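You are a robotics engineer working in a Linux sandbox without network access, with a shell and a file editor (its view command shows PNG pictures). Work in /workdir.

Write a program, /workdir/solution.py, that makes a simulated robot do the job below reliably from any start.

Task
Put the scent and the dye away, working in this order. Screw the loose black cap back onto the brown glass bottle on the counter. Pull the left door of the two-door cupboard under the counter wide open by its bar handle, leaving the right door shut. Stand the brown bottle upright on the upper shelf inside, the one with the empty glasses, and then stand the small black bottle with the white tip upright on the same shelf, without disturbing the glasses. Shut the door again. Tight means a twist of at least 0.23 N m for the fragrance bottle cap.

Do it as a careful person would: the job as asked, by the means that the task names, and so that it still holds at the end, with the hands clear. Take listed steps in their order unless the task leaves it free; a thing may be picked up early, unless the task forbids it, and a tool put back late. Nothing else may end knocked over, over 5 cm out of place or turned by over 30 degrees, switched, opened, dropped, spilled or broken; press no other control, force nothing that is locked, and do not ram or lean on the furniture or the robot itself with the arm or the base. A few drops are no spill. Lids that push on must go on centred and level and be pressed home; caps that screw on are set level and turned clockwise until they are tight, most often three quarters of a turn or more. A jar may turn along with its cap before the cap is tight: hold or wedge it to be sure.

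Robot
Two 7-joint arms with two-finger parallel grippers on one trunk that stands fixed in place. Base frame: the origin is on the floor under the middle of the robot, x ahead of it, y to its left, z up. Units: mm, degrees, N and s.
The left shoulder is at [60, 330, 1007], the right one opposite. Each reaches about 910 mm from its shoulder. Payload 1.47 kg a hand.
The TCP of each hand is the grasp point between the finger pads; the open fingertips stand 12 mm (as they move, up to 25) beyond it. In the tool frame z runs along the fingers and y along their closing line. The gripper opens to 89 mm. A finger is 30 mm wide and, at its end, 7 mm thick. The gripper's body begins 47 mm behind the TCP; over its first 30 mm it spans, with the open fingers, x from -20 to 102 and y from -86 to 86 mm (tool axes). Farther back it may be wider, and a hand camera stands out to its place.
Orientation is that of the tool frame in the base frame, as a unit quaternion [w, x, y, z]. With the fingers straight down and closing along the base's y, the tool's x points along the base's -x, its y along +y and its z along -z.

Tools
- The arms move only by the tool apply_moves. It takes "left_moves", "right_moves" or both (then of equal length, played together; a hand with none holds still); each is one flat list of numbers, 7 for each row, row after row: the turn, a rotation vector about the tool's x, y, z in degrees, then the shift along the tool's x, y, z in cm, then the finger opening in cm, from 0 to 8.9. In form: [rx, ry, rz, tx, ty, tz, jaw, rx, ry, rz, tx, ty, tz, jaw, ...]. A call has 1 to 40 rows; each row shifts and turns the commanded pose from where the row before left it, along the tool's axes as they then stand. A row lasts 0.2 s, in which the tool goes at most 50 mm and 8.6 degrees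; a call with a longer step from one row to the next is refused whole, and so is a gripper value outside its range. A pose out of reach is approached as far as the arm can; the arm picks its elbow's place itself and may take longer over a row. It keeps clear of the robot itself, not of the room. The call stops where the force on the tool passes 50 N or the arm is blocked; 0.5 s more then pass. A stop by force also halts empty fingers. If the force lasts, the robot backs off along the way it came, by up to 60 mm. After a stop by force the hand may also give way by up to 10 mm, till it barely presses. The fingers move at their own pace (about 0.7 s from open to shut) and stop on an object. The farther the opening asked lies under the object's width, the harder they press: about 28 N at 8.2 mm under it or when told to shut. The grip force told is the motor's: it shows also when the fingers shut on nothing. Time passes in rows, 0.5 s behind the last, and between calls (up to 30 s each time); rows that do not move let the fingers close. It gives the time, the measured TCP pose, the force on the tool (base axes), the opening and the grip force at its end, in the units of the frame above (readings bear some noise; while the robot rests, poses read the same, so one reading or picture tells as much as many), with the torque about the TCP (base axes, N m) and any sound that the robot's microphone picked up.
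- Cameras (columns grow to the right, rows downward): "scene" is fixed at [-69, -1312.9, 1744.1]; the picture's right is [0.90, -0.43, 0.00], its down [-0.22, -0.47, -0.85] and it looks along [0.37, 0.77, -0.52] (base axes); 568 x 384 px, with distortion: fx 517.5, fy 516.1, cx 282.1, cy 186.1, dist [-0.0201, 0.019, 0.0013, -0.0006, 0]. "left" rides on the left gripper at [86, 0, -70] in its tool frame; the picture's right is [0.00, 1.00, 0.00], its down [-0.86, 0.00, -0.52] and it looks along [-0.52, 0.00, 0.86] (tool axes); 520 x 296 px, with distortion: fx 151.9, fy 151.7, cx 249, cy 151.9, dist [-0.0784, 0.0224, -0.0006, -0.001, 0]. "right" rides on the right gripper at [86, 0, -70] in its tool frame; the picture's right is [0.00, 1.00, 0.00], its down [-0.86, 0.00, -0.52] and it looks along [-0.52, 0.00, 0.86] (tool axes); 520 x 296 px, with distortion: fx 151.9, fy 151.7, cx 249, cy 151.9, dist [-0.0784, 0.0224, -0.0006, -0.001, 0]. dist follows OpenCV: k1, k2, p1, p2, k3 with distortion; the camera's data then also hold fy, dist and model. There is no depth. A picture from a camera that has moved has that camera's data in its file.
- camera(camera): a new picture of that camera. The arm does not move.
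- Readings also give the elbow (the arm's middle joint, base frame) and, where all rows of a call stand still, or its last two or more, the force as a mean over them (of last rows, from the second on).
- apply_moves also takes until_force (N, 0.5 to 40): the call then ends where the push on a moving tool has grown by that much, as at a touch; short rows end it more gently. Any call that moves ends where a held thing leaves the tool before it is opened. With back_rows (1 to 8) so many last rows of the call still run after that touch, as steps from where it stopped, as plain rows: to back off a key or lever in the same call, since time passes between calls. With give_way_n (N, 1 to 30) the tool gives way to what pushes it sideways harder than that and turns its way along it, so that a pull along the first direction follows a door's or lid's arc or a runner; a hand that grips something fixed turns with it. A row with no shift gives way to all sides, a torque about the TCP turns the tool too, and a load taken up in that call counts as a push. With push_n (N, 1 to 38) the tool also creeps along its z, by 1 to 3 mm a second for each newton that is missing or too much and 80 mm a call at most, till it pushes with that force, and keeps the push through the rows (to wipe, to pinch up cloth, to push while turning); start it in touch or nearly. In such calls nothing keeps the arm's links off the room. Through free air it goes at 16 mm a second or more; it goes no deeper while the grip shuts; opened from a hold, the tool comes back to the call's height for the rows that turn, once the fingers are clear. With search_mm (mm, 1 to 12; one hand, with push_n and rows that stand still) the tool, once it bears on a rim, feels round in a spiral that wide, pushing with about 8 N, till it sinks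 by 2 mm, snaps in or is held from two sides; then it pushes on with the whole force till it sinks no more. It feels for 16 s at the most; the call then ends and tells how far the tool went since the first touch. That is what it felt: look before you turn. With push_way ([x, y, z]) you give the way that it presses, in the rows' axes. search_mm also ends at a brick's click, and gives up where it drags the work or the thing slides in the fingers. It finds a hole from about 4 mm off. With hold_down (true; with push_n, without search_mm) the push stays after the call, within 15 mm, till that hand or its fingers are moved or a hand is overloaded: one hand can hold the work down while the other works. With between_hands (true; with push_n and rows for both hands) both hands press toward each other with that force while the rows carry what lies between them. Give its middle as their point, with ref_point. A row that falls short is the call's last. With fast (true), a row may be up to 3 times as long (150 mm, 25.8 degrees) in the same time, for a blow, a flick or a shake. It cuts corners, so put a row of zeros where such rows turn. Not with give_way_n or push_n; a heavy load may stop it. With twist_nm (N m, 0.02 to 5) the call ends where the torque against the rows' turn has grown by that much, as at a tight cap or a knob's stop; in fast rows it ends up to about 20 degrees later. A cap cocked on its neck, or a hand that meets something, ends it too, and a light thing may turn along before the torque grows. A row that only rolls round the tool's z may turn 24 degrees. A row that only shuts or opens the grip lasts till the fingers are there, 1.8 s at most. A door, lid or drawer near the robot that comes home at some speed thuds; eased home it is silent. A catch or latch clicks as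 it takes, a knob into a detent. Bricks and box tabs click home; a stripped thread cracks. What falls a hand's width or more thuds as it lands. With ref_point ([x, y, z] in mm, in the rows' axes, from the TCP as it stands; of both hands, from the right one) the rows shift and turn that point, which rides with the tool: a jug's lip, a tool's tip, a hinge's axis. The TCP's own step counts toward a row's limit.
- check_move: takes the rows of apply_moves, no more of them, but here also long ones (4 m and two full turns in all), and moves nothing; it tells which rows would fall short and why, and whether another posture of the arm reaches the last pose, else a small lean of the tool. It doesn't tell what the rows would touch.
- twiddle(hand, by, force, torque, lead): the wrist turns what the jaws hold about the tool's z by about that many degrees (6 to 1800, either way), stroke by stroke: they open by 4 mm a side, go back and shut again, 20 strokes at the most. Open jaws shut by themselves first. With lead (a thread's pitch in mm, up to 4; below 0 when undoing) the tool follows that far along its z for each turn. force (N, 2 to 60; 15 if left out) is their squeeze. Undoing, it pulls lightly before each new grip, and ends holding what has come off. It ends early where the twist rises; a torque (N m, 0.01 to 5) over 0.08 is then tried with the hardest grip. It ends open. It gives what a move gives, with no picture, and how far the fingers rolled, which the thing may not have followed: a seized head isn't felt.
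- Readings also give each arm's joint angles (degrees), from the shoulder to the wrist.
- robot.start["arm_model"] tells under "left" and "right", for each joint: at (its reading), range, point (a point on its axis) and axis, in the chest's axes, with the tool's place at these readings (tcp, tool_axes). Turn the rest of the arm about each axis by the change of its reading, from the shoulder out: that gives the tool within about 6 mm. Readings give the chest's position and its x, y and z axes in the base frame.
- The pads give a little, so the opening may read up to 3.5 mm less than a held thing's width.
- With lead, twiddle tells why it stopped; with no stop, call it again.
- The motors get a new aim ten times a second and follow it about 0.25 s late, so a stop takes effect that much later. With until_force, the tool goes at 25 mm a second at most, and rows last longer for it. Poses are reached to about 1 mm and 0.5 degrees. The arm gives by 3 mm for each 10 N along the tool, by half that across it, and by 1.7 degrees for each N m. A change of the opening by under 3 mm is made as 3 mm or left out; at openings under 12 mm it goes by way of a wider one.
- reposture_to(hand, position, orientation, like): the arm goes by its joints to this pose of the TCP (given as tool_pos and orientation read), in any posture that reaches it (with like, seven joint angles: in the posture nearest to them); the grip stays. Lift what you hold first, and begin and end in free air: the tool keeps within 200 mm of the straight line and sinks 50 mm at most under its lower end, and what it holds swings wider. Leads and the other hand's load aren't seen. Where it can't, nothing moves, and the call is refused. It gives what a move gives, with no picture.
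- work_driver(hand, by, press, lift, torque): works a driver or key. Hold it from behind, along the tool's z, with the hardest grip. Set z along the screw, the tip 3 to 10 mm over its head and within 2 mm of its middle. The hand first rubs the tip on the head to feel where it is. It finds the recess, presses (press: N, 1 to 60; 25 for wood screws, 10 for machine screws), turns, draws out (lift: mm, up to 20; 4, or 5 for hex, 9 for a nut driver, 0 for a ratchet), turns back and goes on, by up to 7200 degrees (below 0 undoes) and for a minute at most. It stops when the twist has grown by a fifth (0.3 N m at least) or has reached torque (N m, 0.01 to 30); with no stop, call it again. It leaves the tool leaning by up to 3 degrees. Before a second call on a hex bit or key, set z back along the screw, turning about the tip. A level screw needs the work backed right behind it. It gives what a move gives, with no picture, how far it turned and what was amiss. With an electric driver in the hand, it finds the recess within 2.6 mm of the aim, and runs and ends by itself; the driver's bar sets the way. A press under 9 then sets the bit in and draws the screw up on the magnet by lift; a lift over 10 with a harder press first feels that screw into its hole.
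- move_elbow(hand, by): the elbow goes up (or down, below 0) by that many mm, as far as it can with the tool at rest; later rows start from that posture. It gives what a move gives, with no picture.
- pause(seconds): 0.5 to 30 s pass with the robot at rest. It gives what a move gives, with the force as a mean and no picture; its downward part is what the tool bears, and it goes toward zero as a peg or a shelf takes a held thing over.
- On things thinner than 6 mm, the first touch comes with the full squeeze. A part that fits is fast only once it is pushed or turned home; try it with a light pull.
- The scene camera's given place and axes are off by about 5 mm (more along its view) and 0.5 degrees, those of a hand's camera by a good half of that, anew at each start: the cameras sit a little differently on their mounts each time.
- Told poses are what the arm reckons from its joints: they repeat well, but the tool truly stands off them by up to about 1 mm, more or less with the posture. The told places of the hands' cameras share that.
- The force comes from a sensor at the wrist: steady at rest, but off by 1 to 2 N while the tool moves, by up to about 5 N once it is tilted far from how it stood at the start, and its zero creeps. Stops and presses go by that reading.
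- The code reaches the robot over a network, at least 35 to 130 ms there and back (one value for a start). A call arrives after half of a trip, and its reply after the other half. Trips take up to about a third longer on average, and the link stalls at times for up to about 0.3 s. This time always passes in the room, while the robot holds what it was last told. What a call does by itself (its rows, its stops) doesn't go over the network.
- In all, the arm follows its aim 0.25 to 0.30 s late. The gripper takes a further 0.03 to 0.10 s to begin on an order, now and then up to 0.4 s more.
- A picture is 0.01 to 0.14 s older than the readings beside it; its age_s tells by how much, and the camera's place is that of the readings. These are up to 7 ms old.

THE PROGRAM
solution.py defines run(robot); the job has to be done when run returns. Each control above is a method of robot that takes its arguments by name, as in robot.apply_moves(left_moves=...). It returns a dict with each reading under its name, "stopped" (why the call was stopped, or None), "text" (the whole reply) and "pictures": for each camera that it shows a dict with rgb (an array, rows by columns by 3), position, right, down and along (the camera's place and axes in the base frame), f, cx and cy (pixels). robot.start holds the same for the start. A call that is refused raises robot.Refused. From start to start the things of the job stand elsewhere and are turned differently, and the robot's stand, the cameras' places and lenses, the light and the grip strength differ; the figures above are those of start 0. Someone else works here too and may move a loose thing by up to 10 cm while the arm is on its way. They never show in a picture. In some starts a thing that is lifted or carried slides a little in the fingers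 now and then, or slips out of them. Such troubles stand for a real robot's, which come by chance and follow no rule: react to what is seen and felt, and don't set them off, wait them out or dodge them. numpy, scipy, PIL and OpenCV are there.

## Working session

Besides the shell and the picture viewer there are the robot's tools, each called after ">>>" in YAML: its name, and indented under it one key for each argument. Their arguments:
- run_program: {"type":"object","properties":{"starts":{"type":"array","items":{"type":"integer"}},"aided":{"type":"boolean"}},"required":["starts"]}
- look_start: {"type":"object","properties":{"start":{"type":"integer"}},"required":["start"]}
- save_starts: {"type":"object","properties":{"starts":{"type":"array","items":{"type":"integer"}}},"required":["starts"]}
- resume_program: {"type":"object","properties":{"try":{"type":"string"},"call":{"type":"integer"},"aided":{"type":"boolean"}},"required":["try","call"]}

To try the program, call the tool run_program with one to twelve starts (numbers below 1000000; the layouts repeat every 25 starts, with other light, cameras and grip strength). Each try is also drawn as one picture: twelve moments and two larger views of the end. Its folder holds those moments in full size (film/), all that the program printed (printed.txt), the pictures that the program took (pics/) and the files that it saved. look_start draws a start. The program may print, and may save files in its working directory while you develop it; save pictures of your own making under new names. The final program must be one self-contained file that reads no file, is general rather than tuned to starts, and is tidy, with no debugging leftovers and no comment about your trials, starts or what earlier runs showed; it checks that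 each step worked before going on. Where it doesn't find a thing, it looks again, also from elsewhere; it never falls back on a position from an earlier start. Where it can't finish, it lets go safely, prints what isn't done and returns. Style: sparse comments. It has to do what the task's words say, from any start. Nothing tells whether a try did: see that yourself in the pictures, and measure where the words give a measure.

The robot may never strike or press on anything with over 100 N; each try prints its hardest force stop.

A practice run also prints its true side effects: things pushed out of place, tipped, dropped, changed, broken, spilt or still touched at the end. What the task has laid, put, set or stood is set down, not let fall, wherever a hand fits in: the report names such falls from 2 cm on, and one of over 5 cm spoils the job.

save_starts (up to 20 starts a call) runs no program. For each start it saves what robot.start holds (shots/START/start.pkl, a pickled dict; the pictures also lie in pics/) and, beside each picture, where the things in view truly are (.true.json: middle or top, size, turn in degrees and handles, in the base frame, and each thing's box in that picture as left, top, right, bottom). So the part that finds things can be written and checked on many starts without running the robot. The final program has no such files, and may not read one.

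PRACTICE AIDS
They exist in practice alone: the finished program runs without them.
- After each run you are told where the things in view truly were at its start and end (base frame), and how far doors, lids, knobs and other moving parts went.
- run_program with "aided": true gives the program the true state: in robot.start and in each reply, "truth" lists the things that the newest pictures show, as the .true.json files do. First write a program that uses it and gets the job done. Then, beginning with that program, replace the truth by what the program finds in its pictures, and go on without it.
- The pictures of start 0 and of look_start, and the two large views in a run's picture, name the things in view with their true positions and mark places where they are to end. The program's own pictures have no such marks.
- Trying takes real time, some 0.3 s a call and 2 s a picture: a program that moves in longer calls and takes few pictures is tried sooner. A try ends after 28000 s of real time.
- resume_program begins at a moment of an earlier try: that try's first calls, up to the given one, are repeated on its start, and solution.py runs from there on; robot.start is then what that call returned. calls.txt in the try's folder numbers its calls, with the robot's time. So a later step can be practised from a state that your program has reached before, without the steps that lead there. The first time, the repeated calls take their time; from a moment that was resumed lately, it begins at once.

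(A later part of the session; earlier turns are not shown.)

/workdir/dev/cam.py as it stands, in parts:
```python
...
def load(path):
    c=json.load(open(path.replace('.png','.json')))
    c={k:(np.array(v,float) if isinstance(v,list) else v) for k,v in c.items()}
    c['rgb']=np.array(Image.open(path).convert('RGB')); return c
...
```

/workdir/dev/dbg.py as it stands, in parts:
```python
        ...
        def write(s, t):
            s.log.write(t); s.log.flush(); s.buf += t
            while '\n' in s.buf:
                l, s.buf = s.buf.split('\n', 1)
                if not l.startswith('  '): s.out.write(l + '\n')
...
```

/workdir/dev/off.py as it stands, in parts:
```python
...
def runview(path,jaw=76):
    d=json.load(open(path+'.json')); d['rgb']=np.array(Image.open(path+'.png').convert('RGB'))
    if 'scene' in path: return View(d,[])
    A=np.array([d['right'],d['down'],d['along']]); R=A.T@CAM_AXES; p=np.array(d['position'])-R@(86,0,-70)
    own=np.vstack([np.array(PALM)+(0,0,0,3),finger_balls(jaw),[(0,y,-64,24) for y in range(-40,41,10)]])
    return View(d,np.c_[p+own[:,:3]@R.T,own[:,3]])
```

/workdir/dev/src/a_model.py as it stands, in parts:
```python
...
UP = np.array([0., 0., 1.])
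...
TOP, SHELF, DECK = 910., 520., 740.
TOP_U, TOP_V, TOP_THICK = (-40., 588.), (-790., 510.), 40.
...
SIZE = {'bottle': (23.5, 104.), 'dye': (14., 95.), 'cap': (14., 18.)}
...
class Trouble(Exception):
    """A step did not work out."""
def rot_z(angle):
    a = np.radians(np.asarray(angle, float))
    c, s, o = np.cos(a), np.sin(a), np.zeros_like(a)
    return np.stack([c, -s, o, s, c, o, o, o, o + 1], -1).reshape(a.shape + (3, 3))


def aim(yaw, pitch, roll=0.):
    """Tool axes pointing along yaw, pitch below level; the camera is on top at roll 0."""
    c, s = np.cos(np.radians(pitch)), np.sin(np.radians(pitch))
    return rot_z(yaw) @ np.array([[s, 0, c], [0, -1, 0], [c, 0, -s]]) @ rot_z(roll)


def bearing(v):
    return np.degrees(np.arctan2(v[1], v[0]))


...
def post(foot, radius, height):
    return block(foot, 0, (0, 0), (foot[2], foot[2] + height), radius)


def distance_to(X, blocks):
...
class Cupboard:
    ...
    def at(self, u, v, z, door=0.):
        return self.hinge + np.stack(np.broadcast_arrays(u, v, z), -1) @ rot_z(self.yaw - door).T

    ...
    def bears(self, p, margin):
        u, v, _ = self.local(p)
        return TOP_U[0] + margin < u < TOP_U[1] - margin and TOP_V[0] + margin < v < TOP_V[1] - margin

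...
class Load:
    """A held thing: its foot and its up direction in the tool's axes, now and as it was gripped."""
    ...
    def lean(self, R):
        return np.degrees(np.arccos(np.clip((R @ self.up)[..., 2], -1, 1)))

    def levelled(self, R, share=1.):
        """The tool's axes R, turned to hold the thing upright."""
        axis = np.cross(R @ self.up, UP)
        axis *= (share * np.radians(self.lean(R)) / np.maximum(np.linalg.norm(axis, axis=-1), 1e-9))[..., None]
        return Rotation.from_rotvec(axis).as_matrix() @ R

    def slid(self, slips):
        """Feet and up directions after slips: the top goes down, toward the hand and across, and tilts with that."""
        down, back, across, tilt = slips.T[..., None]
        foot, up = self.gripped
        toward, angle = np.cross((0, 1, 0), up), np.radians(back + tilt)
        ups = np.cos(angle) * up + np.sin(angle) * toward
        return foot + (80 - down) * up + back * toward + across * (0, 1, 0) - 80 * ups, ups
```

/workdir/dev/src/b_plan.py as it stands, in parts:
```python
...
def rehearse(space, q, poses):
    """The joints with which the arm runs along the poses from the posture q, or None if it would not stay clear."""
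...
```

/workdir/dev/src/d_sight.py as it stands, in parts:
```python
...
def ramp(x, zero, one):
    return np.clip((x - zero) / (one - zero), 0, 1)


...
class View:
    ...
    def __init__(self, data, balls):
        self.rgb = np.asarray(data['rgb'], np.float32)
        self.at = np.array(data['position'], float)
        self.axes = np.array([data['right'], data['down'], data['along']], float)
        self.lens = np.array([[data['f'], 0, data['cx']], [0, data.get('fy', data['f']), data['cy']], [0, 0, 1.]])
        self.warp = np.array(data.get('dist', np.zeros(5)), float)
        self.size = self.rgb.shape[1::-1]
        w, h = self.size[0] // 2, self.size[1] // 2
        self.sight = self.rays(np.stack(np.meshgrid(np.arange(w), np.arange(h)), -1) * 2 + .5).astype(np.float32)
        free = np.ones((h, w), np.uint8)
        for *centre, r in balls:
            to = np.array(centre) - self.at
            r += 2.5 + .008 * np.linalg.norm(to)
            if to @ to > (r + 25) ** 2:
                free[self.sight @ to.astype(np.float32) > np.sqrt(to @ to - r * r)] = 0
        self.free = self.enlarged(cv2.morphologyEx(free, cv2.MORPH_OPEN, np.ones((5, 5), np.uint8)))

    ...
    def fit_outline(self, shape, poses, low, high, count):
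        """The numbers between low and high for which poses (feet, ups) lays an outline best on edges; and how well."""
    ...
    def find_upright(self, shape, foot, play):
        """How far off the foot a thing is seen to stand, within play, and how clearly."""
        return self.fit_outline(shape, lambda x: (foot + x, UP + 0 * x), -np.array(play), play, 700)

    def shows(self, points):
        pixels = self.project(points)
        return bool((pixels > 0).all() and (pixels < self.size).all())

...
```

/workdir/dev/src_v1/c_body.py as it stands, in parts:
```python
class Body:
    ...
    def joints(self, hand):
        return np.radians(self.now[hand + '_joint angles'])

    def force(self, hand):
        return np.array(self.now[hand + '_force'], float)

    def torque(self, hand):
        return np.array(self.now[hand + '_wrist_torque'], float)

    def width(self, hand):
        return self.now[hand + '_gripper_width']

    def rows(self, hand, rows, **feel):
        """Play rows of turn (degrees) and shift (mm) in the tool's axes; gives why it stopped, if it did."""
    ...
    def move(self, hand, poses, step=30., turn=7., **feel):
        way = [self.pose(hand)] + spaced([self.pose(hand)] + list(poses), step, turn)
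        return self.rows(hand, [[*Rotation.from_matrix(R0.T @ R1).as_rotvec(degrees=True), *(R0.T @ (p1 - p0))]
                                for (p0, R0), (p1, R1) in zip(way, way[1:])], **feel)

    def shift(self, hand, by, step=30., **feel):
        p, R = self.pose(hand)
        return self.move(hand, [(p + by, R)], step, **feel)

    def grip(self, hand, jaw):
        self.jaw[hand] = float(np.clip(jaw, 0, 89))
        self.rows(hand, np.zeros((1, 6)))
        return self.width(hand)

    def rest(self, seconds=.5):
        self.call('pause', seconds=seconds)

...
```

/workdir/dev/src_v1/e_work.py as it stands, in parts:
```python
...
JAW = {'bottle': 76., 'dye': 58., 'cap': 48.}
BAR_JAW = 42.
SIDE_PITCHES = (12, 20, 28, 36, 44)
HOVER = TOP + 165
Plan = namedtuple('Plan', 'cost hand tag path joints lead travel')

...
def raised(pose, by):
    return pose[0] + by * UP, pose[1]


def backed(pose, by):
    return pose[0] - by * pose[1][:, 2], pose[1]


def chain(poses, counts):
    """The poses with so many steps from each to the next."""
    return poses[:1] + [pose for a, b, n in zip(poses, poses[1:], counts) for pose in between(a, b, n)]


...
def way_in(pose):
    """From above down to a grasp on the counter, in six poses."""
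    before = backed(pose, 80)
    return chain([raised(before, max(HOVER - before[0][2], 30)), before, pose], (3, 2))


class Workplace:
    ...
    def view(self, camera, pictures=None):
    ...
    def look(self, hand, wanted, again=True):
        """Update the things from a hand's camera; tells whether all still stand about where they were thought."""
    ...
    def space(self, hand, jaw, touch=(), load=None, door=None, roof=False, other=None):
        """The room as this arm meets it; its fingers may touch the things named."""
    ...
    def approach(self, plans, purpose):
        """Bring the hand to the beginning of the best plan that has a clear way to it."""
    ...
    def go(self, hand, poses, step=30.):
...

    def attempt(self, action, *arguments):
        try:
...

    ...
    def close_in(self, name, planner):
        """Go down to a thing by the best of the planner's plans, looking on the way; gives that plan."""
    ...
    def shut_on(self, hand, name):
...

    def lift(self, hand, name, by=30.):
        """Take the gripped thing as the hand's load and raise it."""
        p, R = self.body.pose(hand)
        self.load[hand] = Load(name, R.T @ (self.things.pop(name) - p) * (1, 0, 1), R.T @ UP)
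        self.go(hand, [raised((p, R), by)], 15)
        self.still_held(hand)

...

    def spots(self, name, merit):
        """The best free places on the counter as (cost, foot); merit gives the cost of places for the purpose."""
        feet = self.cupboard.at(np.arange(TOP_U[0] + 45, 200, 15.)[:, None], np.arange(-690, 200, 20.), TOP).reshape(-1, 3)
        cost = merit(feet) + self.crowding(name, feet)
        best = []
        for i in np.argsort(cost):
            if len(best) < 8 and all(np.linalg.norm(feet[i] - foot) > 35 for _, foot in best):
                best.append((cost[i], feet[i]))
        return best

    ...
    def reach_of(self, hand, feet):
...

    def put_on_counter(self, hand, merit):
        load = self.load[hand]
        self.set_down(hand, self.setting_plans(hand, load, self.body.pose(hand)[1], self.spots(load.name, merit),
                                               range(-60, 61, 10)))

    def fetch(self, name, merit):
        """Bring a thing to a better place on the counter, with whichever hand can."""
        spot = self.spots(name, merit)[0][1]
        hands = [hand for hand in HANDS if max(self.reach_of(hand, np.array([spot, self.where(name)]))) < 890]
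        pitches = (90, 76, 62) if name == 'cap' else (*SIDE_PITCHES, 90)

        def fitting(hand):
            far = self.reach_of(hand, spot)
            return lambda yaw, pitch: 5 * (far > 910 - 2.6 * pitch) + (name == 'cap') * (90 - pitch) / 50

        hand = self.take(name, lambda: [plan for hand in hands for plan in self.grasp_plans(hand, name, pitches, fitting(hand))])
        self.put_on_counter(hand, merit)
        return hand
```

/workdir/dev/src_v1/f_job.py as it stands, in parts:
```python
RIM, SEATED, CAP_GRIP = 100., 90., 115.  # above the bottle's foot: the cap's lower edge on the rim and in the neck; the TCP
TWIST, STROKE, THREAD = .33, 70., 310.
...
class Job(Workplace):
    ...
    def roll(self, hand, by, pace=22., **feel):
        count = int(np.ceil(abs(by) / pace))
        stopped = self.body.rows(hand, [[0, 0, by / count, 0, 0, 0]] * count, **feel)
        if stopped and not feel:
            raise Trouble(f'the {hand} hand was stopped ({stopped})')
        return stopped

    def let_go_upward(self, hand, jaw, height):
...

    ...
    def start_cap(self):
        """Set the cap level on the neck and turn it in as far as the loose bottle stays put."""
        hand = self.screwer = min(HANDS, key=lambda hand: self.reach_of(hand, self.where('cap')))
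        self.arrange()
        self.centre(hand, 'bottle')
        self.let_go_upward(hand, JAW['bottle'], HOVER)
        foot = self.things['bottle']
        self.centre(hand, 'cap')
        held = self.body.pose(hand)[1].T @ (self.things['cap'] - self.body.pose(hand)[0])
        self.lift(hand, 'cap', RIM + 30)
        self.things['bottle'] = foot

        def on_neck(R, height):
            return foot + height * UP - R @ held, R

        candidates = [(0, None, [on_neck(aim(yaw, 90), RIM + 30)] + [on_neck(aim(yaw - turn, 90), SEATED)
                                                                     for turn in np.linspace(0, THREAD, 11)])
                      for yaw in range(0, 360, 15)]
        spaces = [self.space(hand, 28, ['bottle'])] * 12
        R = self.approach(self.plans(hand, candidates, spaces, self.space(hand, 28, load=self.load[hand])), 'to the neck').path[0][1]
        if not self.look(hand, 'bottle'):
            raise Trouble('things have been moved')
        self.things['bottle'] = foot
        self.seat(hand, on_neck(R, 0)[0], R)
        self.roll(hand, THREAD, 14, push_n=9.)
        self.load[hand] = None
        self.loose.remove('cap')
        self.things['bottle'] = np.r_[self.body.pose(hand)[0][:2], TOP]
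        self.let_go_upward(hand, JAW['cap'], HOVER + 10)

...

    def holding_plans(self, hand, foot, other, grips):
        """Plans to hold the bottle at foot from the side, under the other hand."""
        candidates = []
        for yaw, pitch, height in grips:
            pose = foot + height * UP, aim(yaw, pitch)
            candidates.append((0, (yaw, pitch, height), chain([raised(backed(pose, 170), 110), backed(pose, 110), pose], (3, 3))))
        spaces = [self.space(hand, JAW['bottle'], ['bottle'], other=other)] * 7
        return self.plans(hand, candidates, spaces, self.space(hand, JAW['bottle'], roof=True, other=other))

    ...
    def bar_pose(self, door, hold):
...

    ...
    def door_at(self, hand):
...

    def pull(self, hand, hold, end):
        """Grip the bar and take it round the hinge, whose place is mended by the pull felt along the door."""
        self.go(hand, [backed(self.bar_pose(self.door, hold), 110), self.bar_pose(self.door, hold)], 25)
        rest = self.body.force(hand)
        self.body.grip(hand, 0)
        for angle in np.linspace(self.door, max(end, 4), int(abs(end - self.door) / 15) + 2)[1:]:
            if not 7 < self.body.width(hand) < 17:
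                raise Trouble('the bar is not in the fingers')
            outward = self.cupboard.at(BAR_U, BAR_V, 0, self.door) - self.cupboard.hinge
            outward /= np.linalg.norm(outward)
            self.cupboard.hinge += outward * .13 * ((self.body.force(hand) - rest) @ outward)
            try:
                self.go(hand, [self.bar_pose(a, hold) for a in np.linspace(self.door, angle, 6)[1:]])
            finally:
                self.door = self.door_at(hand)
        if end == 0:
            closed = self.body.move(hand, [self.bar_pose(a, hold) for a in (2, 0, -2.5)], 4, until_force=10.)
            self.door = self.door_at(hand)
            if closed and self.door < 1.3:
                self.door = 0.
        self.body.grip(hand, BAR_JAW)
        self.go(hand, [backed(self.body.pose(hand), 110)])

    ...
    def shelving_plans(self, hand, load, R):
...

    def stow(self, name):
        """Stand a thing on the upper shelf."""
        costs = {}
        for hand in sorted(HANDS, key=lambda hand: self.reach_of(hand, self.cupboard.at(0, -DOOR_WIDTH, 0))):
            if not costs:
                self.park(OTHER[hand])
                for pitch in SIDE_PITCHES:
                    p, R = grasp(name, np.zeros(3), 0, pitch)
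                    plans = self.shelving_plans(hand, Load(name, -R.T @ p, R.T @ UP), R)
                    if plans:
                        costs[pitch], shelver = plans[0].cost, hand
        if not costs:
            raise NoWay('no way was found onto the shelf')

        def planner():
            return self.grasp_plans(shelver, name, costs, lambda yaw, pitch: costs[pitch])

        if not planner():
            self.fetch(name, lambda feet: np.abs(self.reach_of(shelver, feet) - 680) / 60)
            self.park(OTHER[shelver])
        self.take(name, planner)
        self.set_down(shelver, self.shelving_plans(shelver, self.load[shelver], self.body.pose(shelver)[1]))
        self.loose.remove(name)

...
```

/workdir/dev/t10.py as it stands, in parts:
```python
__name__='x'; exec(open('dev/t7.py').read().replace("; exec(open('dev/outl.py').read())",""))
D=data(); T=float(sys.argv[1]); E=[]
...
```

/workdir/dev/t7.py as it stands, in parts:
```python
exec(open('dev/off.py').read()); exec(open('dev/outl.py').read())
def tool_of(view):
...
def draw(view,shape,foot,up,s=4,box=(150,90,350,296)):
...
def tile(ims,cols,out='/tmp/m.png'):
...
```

```bash
cd /workdir; cat > dev/t12.py <<'EOF'
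__name__='x'; exec(open('dev/t7.py').read().replace("; exec(open('dev/outl.py').read())",""))
import re
ims=[]
for r in sys.argv[1:]:
    tags={}
    for l in open(f'runs/{r}/log.txt'):
        m=re.search(r'to set the (\w+) down.*tag \[ *([-\d.]+) +([-\d.]+) +520',l)
        if m: tags[m[1]]=np.array([float(m[2]),float(m[3]),520])
    fs=[f for f in sorted(glob.glob(f'runs/{r}/pics/*_[rl]*.json')) if 'true' not in f and json.load(open(f))['position'][2]<800][:4]
    for f in fs:
        v=runview(f[:-5])
        for n,foot in tags.items():
            if np.linalg.norm(foot-v.at)<420 and v.shows(foot+40*UP):
                off,sh=v.find_upright(n,foot,(10,10,4)); neg=[v.find_upright(n,foot+d,(10,10,4))[1] for d in ((0,50,0),(0,-50,0),(50,0,0))]
                print(r,f[-14:],n,off,round(sh,2),np.round(neg,2).tolist())
                if n=='dye' or len(ims)%2==0: ims.append(draw(v,n,foot+off,UP,2,(100,40,400,260)))
tile(ims[:12],3)
EOF
python3 dev/t12.py 020_start2 020_start3 020_start8 020_start9 020_start11
```

```text
020_start2 137_right.json bottle [ 3.9  3.2 -2.8] 0.35 [0.09, 0.13, 0.02]
020_start2 137_right.json dye [-9.9 -5.5  3.2] 0.04 [0.04, 0.03, 0.09]
020_start2 163_right.json bottle [ 5.8  3.4 -3.9] 0.25 [0.08, 0.07, 0.06]
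020_start2 163_right.json dye [ 4.6  3.3 -3.6] 0.48 [0.06, 0.03, 0.13]
020_start2 216_right.json dye [-10.   -4.7  -4. ] 0.0 [0.0, 0.12, 0.0]
020_start2 256_right.json dye [-9.2 -4.9 -3.8] 0.0 [0.0, 0.12, 0.0]
020_start3 118_right.json bottle [ 3.7 -0.7 -4. ] 0.46 [0.07, 0.05, 0.11]
020_start3 118_right.json dye [  0.4 -10.    2.9] 0.02 [0.04, 0.14, 0.06]
020_start3 133_right.json bottle [ 2.6 -1.3 -4. ] 0.44 [0.18, 0.06, 0.1]
020_start3 133_right.json dye [-6.   1.7  1.8] 0.53 [0.02, 0.12, 0.15]
020_start3 186_right.json bottle [10.   2.4  2.3] 0.11 [0.0, 0.12, 0.11]
020_start3 186_right.json dye [-3.2 -4.2  3.8] 0.0 [0.0, 0.0, 0.0]
020_start3 227_right.json bottle [10.   3.1  4. ] 0.1 [0.0, 0.11, 0.1]
020_start3 227_right.json dye [-9.7  4.2 -0.4] 0.0 [0.0, 0.0, 0.0]
020_start8 131_right.json bottle [0.8 9.6 1.4] 0.06 [0.04, 0.07, 0.05]
020_start8 131_right.json dye [ 9.2 -7.7  1.8] 0.04 [0.02, 0.05, 0.07]
020_start8 162_right.json bottle [-10.    6.6   2. ] 0.07 [0.04, 0.06, 0.09]
020_start8 162_right.json dye [-1.6  2.8  1.6] 0.42 [0.03, 0.02, 0.19]
020_start8 216_right.json bottle [10.  -6.1  4. ] 0.0 [0.0, 0.0, 0.0]
020_start8 216_right.json dye [-10.   -2.3  -3.8] 0.04 [0.0, 0.12, 0.03]
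020_start8 256_right.json bottle [ -1.  -10.   -1.6] 0.0 [0.0, 0.0, 0.0]
020_start8 256_right.json dye [-10.   -4.5  -2.4] 0.04 [0.0, 0.14, 0.03]
020_start9 116_right.json bottle [ 3.9  2.8 -3.4] 0.33 [0.09, 0.12, 0.05]
020_start9 116_right.json dye [2.4 0.4 3.5] 0.04 [0.04, 0.03, 0.1]
020_start9 150_right.json bottle [ 5.4  4.8 -4. ] 0.43 [0.08, 0.08, 0.06]
020_start9 150_right.json dye [-2.8  1.7  2.4] 0.4 [0.03, 0.04, 0.19]
020_start11 126_right.json bottle [ 4.5  4.8 -4. ] 0.51 [0.08, 0.06, 0.11]
020_start11 126_right.json dye [ 9.8 -5.6  4. ] 0.03 [0.11, 0.04, 0.17]
020_start11 153_right.json bottle [ 3.2  6.4 -3.5] 0.53 [0.1, 0.16, 0.08]
020_start11 153_right.json dye [-2.6 -0.4  3.1] 0.52 [0.13, 0.04, 0.15]
```

View /tmp/m.png

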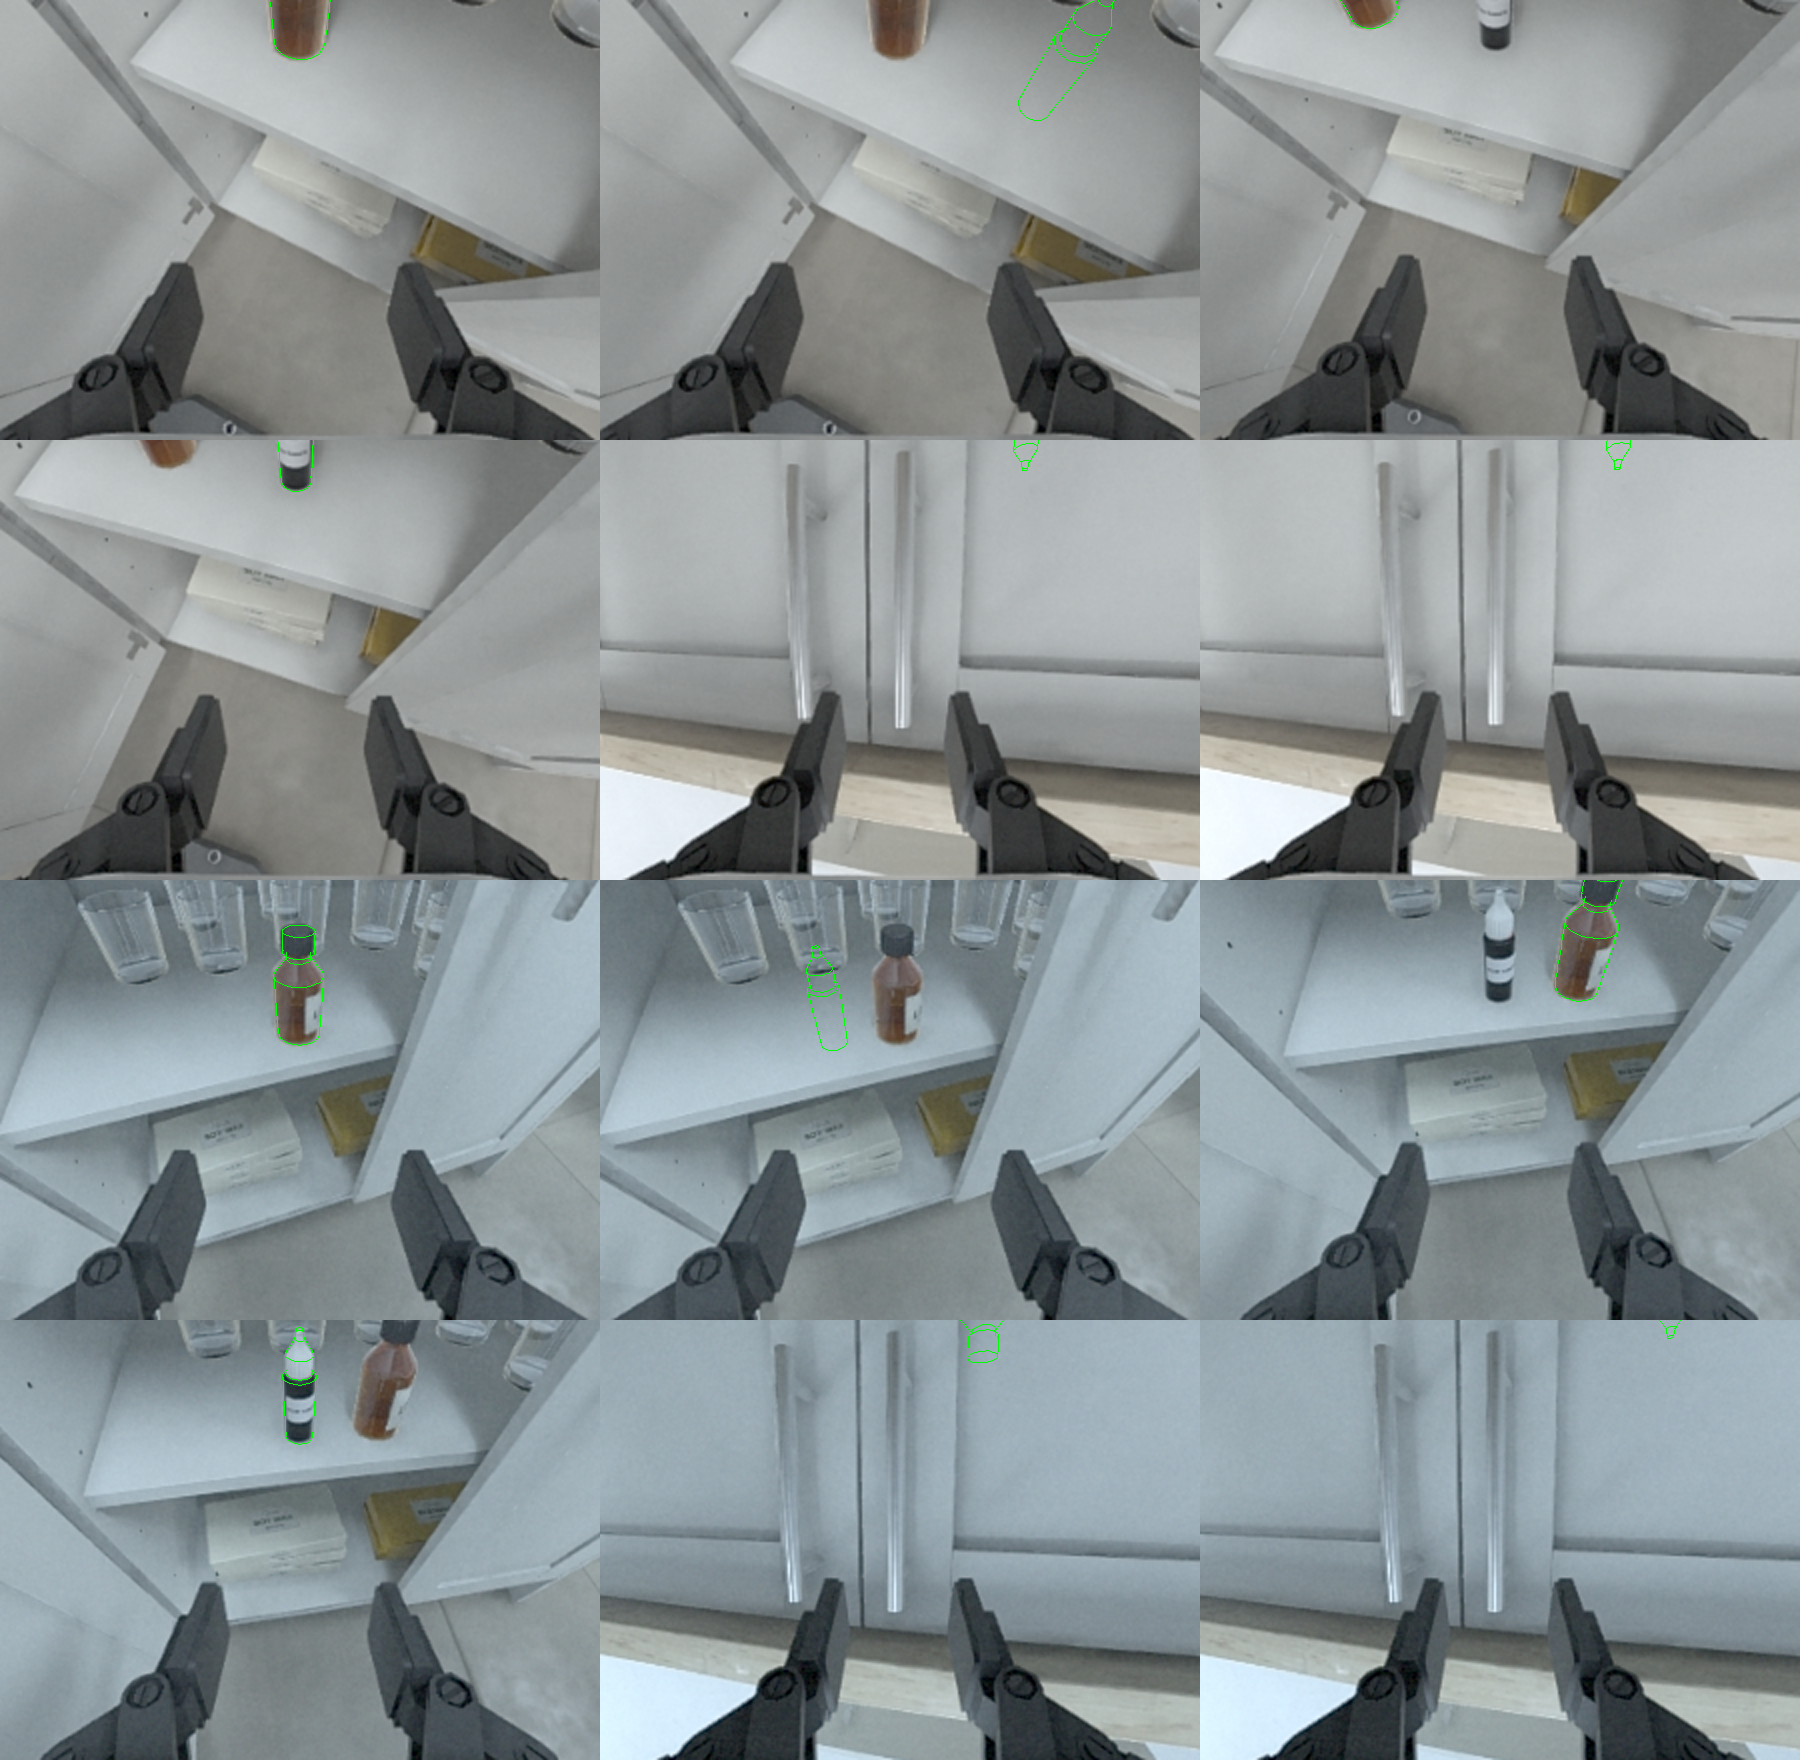

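```bash
cd /workdir; python3 - <<'EOF'
p='dev/src/e_work.py'; s=open(p).read()
a=s.index('    def lift(self, hand'); b=s.index('    def spots(self')
s=s[:a]+'''    def shape(self, name):
        return 'open bottle' if name == 'bottle' and 'cap' in self.loose else name

    def lift(self, hand, name):
        """Take the gripped thing as the hand's load, raise it a little and see that it has come along."""
        p, R = self.body.pose(hand)
        load = self.load[hand] = Load(name, R.T @ (self.things.pop(name) - p) * (1, 0, 1), R.T @ UP)
        if name != 'cap':
            load.seen_off = R.T @ self.view(hand).find_upright(self.shape(name), p + R @ load.foot, (6, 6, 6))[0]
        self.go(hand, [raised((p, R), CARRY)], 12)
        self.inspect(hand)
        if np.linalg.norm(load.foot - load.gripped[0]) > 12 or load.lean(R) > 9:
            raise Trouble(f'the {name} slid in the fingers')

    def still_held(self, hand):
        if self.body.width(hand) < 18:
            raise Trouble(f'the {self.load[hand].name} slipped out of the fingers')

    def inspect(self, hand):
        """Look how the load sits in the fingers; tells whether that is still about as thought."""
        load, (p, R) = self.load[hand], self.body.pose(hand)
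        self.still_held(hand)
        if load.name == 'cap':
            return True

        def poses(slips):
            feet, ups = load.slid(slips)
            return p + (feet + load.seen_off) @ R.T, ups @ R.T

        foot, up = load.slid(self.view(hand).fit_outline(self.shape(load.name), poses, (-2, -14, -1, -2), (48, 34, 1, 2), 1500)[0])
        if np.linalg.norm(foot - load.foot) < 5 and up @ load.up > np.cos(np.radians(3.5)):
            return True
        load.foot, load.up = foot, up
        return False

    def take(self, name, planner):
        hand = self.close_in(name, planner).hand
        self.shut_on(hand, name)
        self.lift(hand, name)
        return hand

    def setting_plans(self, hand, load, R, spots, turns, shelf=False):
        """Plans to set a load, now held at R, down at one of the spots (extra cost, foot), turned by one of turns."""
        candidates, R = [], load.levelled(R)
        for extra, foot in spots:
            for turn in turns:
                down = foot - rot_z(turn) @ R @ load.foot, rot_z(turn) @ R
                if shelf:
                    entry = down[0] + 40 * UP - 230 * rot_z(bearing(down[1][:, 2]))[:, 0], down[1]
                    path = chain([entry, raised(down, 30), down, backed(down, 70), raised(entry, 20)], (5, 1, 2, 4))
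                else:
                    path = [raised(down, CARRY)] + way_in(down)[::-1]
                candidates.append((extra, foot, path))
        loaded, free = self.space(hand, 2 * SIZE[load.name][0], load=load), self.space(hand, JAW[load.name])
        return self.plans(hand, candidates, [loaded] * (6 if shelf else 1) + [free] * (7 if shelf else 6), loaded)

    def set_down(self, hand, planner):
        """Carry the hand's load to its place, lower it till it stands, let go, draw back and see it stand."""
        load = self.load[hand]
        for _ in range(4):
            plan = self.approach(planner(), f'to set the {load.name} down')
            if self.inspect(hand):
                break
        else:
            raise Trouble(f'the {load.name} keeps sliding')
        down = int(np.argmin([p[2] for p, _ in plan.path]))
        if down > 1:
            self.go(hand, [plan.path[down - 1]], 35)
        foot = self.stand_up(hand, plan.tag[2])
        self.body.grip(hand, JAW[load.name])
        self.load[hand], self.things[load.name] = None, foot
        stands = load.name == 'cap'
        for pose in (backed(self.body.pose(hand), 70), plan.path[-1]):
            self.go(hand, [pose])
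            stands = stands or self.view(hand).find_upright(self.shape(load.name), foot, (10, 10, 5))[1] > .2
        if not stands:
            del self.things[load.name]
            raise Trouble(f'the {load.name} is not seen standing')

    def stand_up(self, hand, ground):
        """Lower the load till it touches the ground, righting it where it has tilted; gives its foot."""
        load = self.load[hand]
        for tries_left in (3, 2, 1, 0):
            p, R = self.body.pose(hand)
            touched = self.body.shift(hand, (ground - 20 - (p + R @ load.foot)[2]) * UP, 4, until_force=4.)
            self.inspect(hand)
            p, R = self.body.pose(hand)
            foot = np.r_[(p + R @ load.foot)[:2], ground]
            if not touched or (p + R @ load.foot)[2] > ground + 20:
                raise Trouble(f'the {load.name} found no ground')
            if load.lean(R) < 5.5 or not tries_left:
                break
            ways = [[raised((p, R), 8), (foot + 14 * UP - M @ load.foot, M), (foot - M @ load.foot, M)]
                    for M in (load.levelled(R, share) for share in (1, .6, .3))]
            ways = [way for way in ways if rehearse(self.space(hand, JAW[load.name]), self.body.joints(hand), way)]
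            if not ways:
                break
            self.go(hand, ways[0][:2], 15)
        if load.lean(R) > SIZE[load.name][0] * .75:
            raise Trouble(f'the {load.name} leans too far to stand')
        return foot

'''+s[b:]
s=s.replace('''        load = self.load[hand]
        self.set_down(hand, self.setting_plans(hand, load, self.body.pose(hand)[1], self.spots(load.name, merit),
                                               range(-60, 61, 10)))
''','''        load = self.load[hand]
        spots = self.spots(load.name, merit)
        self.set_down(hand, lambda: self.setting_plans(hand, load, self.body.pose(hand)[1], spots, range(-60, 61, 10)))

    def put_down(self, hand):
        """Put the load on the counter by the shortest way."""
        load, (p, R) = self.load[hand], self.body.pose(hand)
        foot = p + R @ load.foot
        others = [post(other, *SIZE[name]) for name, other in self.things.items()]
        if self.cupboard.bears(foot, 28) and foot[2] > TOP - 20 and distance_to(np.r_[foot[:2], TOP], others + self.clutter + [post(UP, 0, 0)]) > 50:
            plans = self.setting_plans(hand, load, R, [(0, np.r_[foot[:2], TOP])], [0])
            if any(plan.lead for plan in plans):
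                return self.set_down(hand, lambda: self.setting_plans(hand, load, R, [(0, np.r_[foot[:2], TOP])], [0]))
        self.put_on_counter(hand, lambda feet: np.linalg.norm(feet - foot, axis=-1) / 150 + 6 * ramp(self.reach_of(hand, feet), 650, 720))
''')
s=s.replace('HOVER = TOP + 165\n','HOVER, CARRY = TOP + 165, 24.\n')
open(p,'w').write(s)
EOF
grep -n "lift(\|set_down(\|put_on_counter(" dev/src/*.py
```

```text
dev/src/e_work.py:226:    def lift(self, hand, name):
dev/src/e_work.py:261:        self.lift(hand, name)
dev/src/e_work.py:279:    def set_down(self, hand, planner):
dev/src/e_work.py:343:    def put_on_counter(self, hand, merit):
dev/src/e_work.py:346:        self.set_down(hand, lambda: self.setting_plans(hand, load, self.body.pose(hand)[1], spots, range(-60, 61, 10)))
dev/src/e_work.py:356:                return self.set_down(hand, lambda: self.setting_plans(hand, load, R, [(0, np.r_[foot[:2], TOP])], [0]))
dev/src/e_work.py:357:        self.put_on_counter(hand, lambda feet: np.linalg.norm(feet - foot, axis=-1) / 150 + 6 * ramp(self.reach_of(hand, feet), 650, 720))
dev/src/e_work.py:370:        self.put_on_counter(hand, merit)
dev/src/f_job.py:84:        self.lift(hand, 'cap', RIM + 30)
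dev/src/f_job.py:191:                self.put_on_counter(hand, lambda feet: np.linalg.norm(feet - home, axis=-1) / 100)
dev/src/f_job.py:202:        self.lift(hand, 'bottle')
dev/src/f_job.py:330:        self.set_down(shelver, self.shelving_plans(shelver, self.load[shelver], self.body.pose(shelver)[1]))
dev/src/f_job.py:348:                self.put_on_counter(hand, lambda feet: np.linalg.norm(feet - self.body.pose(hand)[0], axis=-1) / 200
```

```bash
cd /workdir; python3 - <<'EOF'
p='dev/src/e_work.py'; s=open(p).read()
a=s.index('    def put_on_counter'); b=s.index('    def fetch(')
s=s[:a]+'''    def put_on_counter(self, hand, merit, also=()):
        load = self.load[hand]
        spots = self.spots(load.name, merit, also)
        self.set_down(hand, lambda: self.setting_plans(hand, load, self.body.pose(hand)[1], spots, range(-60, 61, 10)))

    def put_down(self, hand):
        """Put the load on the counter, right below if there is room."""
        p, R = self.body.pose(hand)
        below = np.r_[(p + R @ self.load[hand].foot)[:2], TOP]

        def merit(feet):
            way = np.linalg.norm(feet - below, axis=-1)
            return way / 200 + (way > 1) * (4 + 6 * ramp(self.reach_of(hand, feet), 650, 720))

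        self.put_on_counter(hand, merit, [below] if self.cupboard.bears(below, 24) else [])

'''+s[b:]
s=s.replace('''    def spots(self, name, merit):''','''    def spots(self, name, merit, also=()):''')
s=s.replace('''        feet = self.cupboard.at(np.arange(TOP_U[0] + 45, 200, 15.)[:, None], np.arange(-690, 200, 20.), TOP).reshape(-1, 3)
''','''        grid = self.cupboard.at(np.arange(TOP_U[0] + 45, 200, 15.)[:, None], np.arange(-690, 200, 20.), TOP)
        feet = np.vstack([*grid, *also])
''')
s=s.replace("if load.lean(R) > SIZE[load.name][0] * .75:","if load.lean(R) > SAFE_LEAN[load.name]:")
s=s.replace("BAR_JAW = 42.\n","SAFE_LEAN = {'bottle': 17., 'dye': 11., 'cap': 30.}\nBAR_JAW = 42.\n")
s=s.replace("(p + R @ load.foot)[2] > ground + 20:","(p + R @ load.foot)[2] > ground + 12:")
open(p,'w').write(s)

p='dev/src/f_job.py'; s=open(p).read()
a=s.index("        held = self.body.pose(hand)[1].T"); b=s.index('    def holding_plans(')
s=s[:a]+'''        p, gripped = self.body.pose(hand)
        held = gripped.T @ (self.things['cap'] - p)
        self.lift(hand, 'cap')
        self.go(hand, [raised((p, gripped), RIM + 30)])
        self.things['bottle'] = foot

        def on_neck(yaw, height):
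            return foot + height * UP - aim(yaw, 90) @ held, aim(yaw, 90)

        candidates = []
        for turn in range(-180, 180, 20):
            for back in np.linspace(0, THREAD, 11):
                yaw = bearing(gripped[:, 0]) + turn
                rolls = np.r_[np.linspace(0, back, 10), np.linspace(back, back - THREAD, 11)[1:]]
                candidates.append((abs(turn) / 90, back, [on_neck(yaw, RIM + 30)] + [on_neck(yaw + roll, SEATED) for roll in rolls]))
        plans = self.plans(hand, candidates, [self.space(hand, JAW['cap'], ['bottle'])] * 21, self.space(hand, 28, load=self.load[hand]))
        plan = self.approach(plans, 'to the neck')
        if not self.look(hand, 'bottle'):
            raise Trouble('things have been moved')
        self.things['bottle'] = foot
        base, R = raised(plan.path[1], -SEATED)
        self.seat(hand, base, R)
        self.load[hand] = None
        self.loose.remove('cap')
        self.things['bottle'] = np.r_[self.body.pose(hand)[0][:2], TOP]
        self.body.grip(hand, JAW['cap'])
        self.go(hand, [(self.things['bottle'] + (base[2] - TOP + SEATED) * UP, R)])
        self.roll(hand, -plan.tag)
        self.shut_on(hand, 'cap')
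        self.roll(hand, THREAD, 14, push_n=9.)
        self.things['bottle'] = np.r_[self.body.pose(hand)[0][:2], TOP]
        self.let_go_upward(hand, JAW['cap'], HOVER + 10)

    def seat(self, hand, base, R):
        """Lower the cap over the neck. Where it lands on the rim, the torque tells on which side the neck is."""
        self.go(hand, [(base + (RIM + 14) * UP, R)], 15)
        self.body.rest()
        idle = self.body.force(hand), self.body.torque(hand)
        places = base[:2] + np.mgrid[-4:4:.1, -4:4:.1].reshape(2, -1).T
        doubt = np.linalg.norm(places - base[:2], axis=1) / .7
        for _ in range(16):
            self.still_held(hand)
            bears_bottle = idle[0][2] - self.body.force(hand)[2] > .9
            touched = self.body.shift(hand, (base + (SEATED - 6) * UP - self.body.pose(hand)[0])[2] * UP, 2.2, until_force=3.)
            self.still_held(hand)
            if not touched:
                break
            if bears_bottle or self.body.pose(hand)[0][2] - base[2] < RIM - 2:
                return
            self.body.rows(hand, [[0, 0, 0, 0, 0, 3]] + [[0] * 6] * 4)
            push, turn = self.body.force(hand)[2] - idle[0][2], self.body.torque(hand) - idle[1]
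            if push > 1.5:
                off = self.body.pose(hand)[0][:2] - places
                apart = np.linalg.norm(off, axis=1, keepdims=True)
                side = np.array([turn[1], -turn[0]]) * 100 / push
                doubt += np.minimum(((off / (apart + .1) - side) ** 2).sum(1), 3) + 2 * ramp(apart[:, 0], .55, .25)
                chance = np.exp(doubt.min() - doubt)
                step = chance @ places / chance.sum() - self.body.pose(hand)[0][:2]
                self.body.rows(hand, [[0, 0, 0, 0, 0, -6], [0] * 6, [0, 0, 0, *(np.r_[step, 0] @ R)]] + [[0] * 6] * 4)
        self.go(hand, [(base + (RIM + 30) * UP, R)])
        raise Trouble('the cap did not sink onto the neck')

'''+s[b:]
s=s.replace('''        count = int(np.ceil(abs(by) / pace))
''','''        count = int(abs(by) / pace) + 1
''')
s=s.replace('''                self.put_on_counter(hand, lambda feet: np.linalg.norm(feet - home, axis=-1) / 100)
''','''                self.put_on_counter(hand, lambda feet: np.linalg.norm(feet - home, axis=-1) / 100)
''')
s=s.replace('''            closed = self.body.move(hand, [self.bar_pose(a, hold) for a in (2, 0, -2.5)], 4, until_force=10.)
            self.door = self.door_at(hand)
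            if closed and self.door < 1.3:
''','''            stopped = self.body.move(hand, [self.bar_pose(a, hold) for a in (2, 0, -4.5)], 4, until_force=10.)
            self.door = self.door_at(hand)
            if (stopped or 'click' in self.body.now['text']) and self.door < 1.5:
''')
s=s.replace('''        self.set_down(shelver, self.shelving_plans(shelver, self.load[shelver], self.body.pose(shelver)[1]))
''','''        self.set_down(shelver, lambda: self.shelving_plans(shelver, self.load[shelver], self.body.pose(shelver)[1]))
''')
s=s.replace('''                        costs[pitch], shelver = plans[0].cost, hand
''','''                        costs[pitch], shelver = plans[0].cost + max(pitch - 24, 0) / 20, hand
''')
s=s.replace('''                self.put_on_counter(hand, lambda feet: np.linalg.norm(feet - self.body.pose(hand)[0], axis=-1) / 200
                                    + 6 * ramp(self.reach_of(hand, feet), 650, 720))
''','''                self.put_down(hand)
''')
s=s.replace("for tries_left in (3, 2, 1, 0):\n            if job.attempt(step)","for tries_left in range(5, -1, -1):\n            if job.attempt(step)")
open(p,'w').write(s)
EOF
grep -n "aim(yaw, 90)" dev/src/f_job.py | head -3; python3 -c "
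exec(open('dev/off.py').read()); print(aim(30,90), bearing(aim(30,90)[:,0]))"
```

```text
90:            return foot + height * UP - aim(yaw, 90) @ held, aim(yaw, 90)
167:                candidates = [(0, None, [(top + 50 * UP * (not load), aim(yaw, 90))] +
209:        candidates = [(0, None, chain([(top + 55 * UP, aim(yaw, 90)), (top, aim(yaw, 90))], (1,))) for yaw in range(0, 360, 15)]
[[ 0.9  0.5  0. ]
 [ 0.5 -0.9  0. ]
 [ 0.   0.  -1. ]] 29.999999999999996
```

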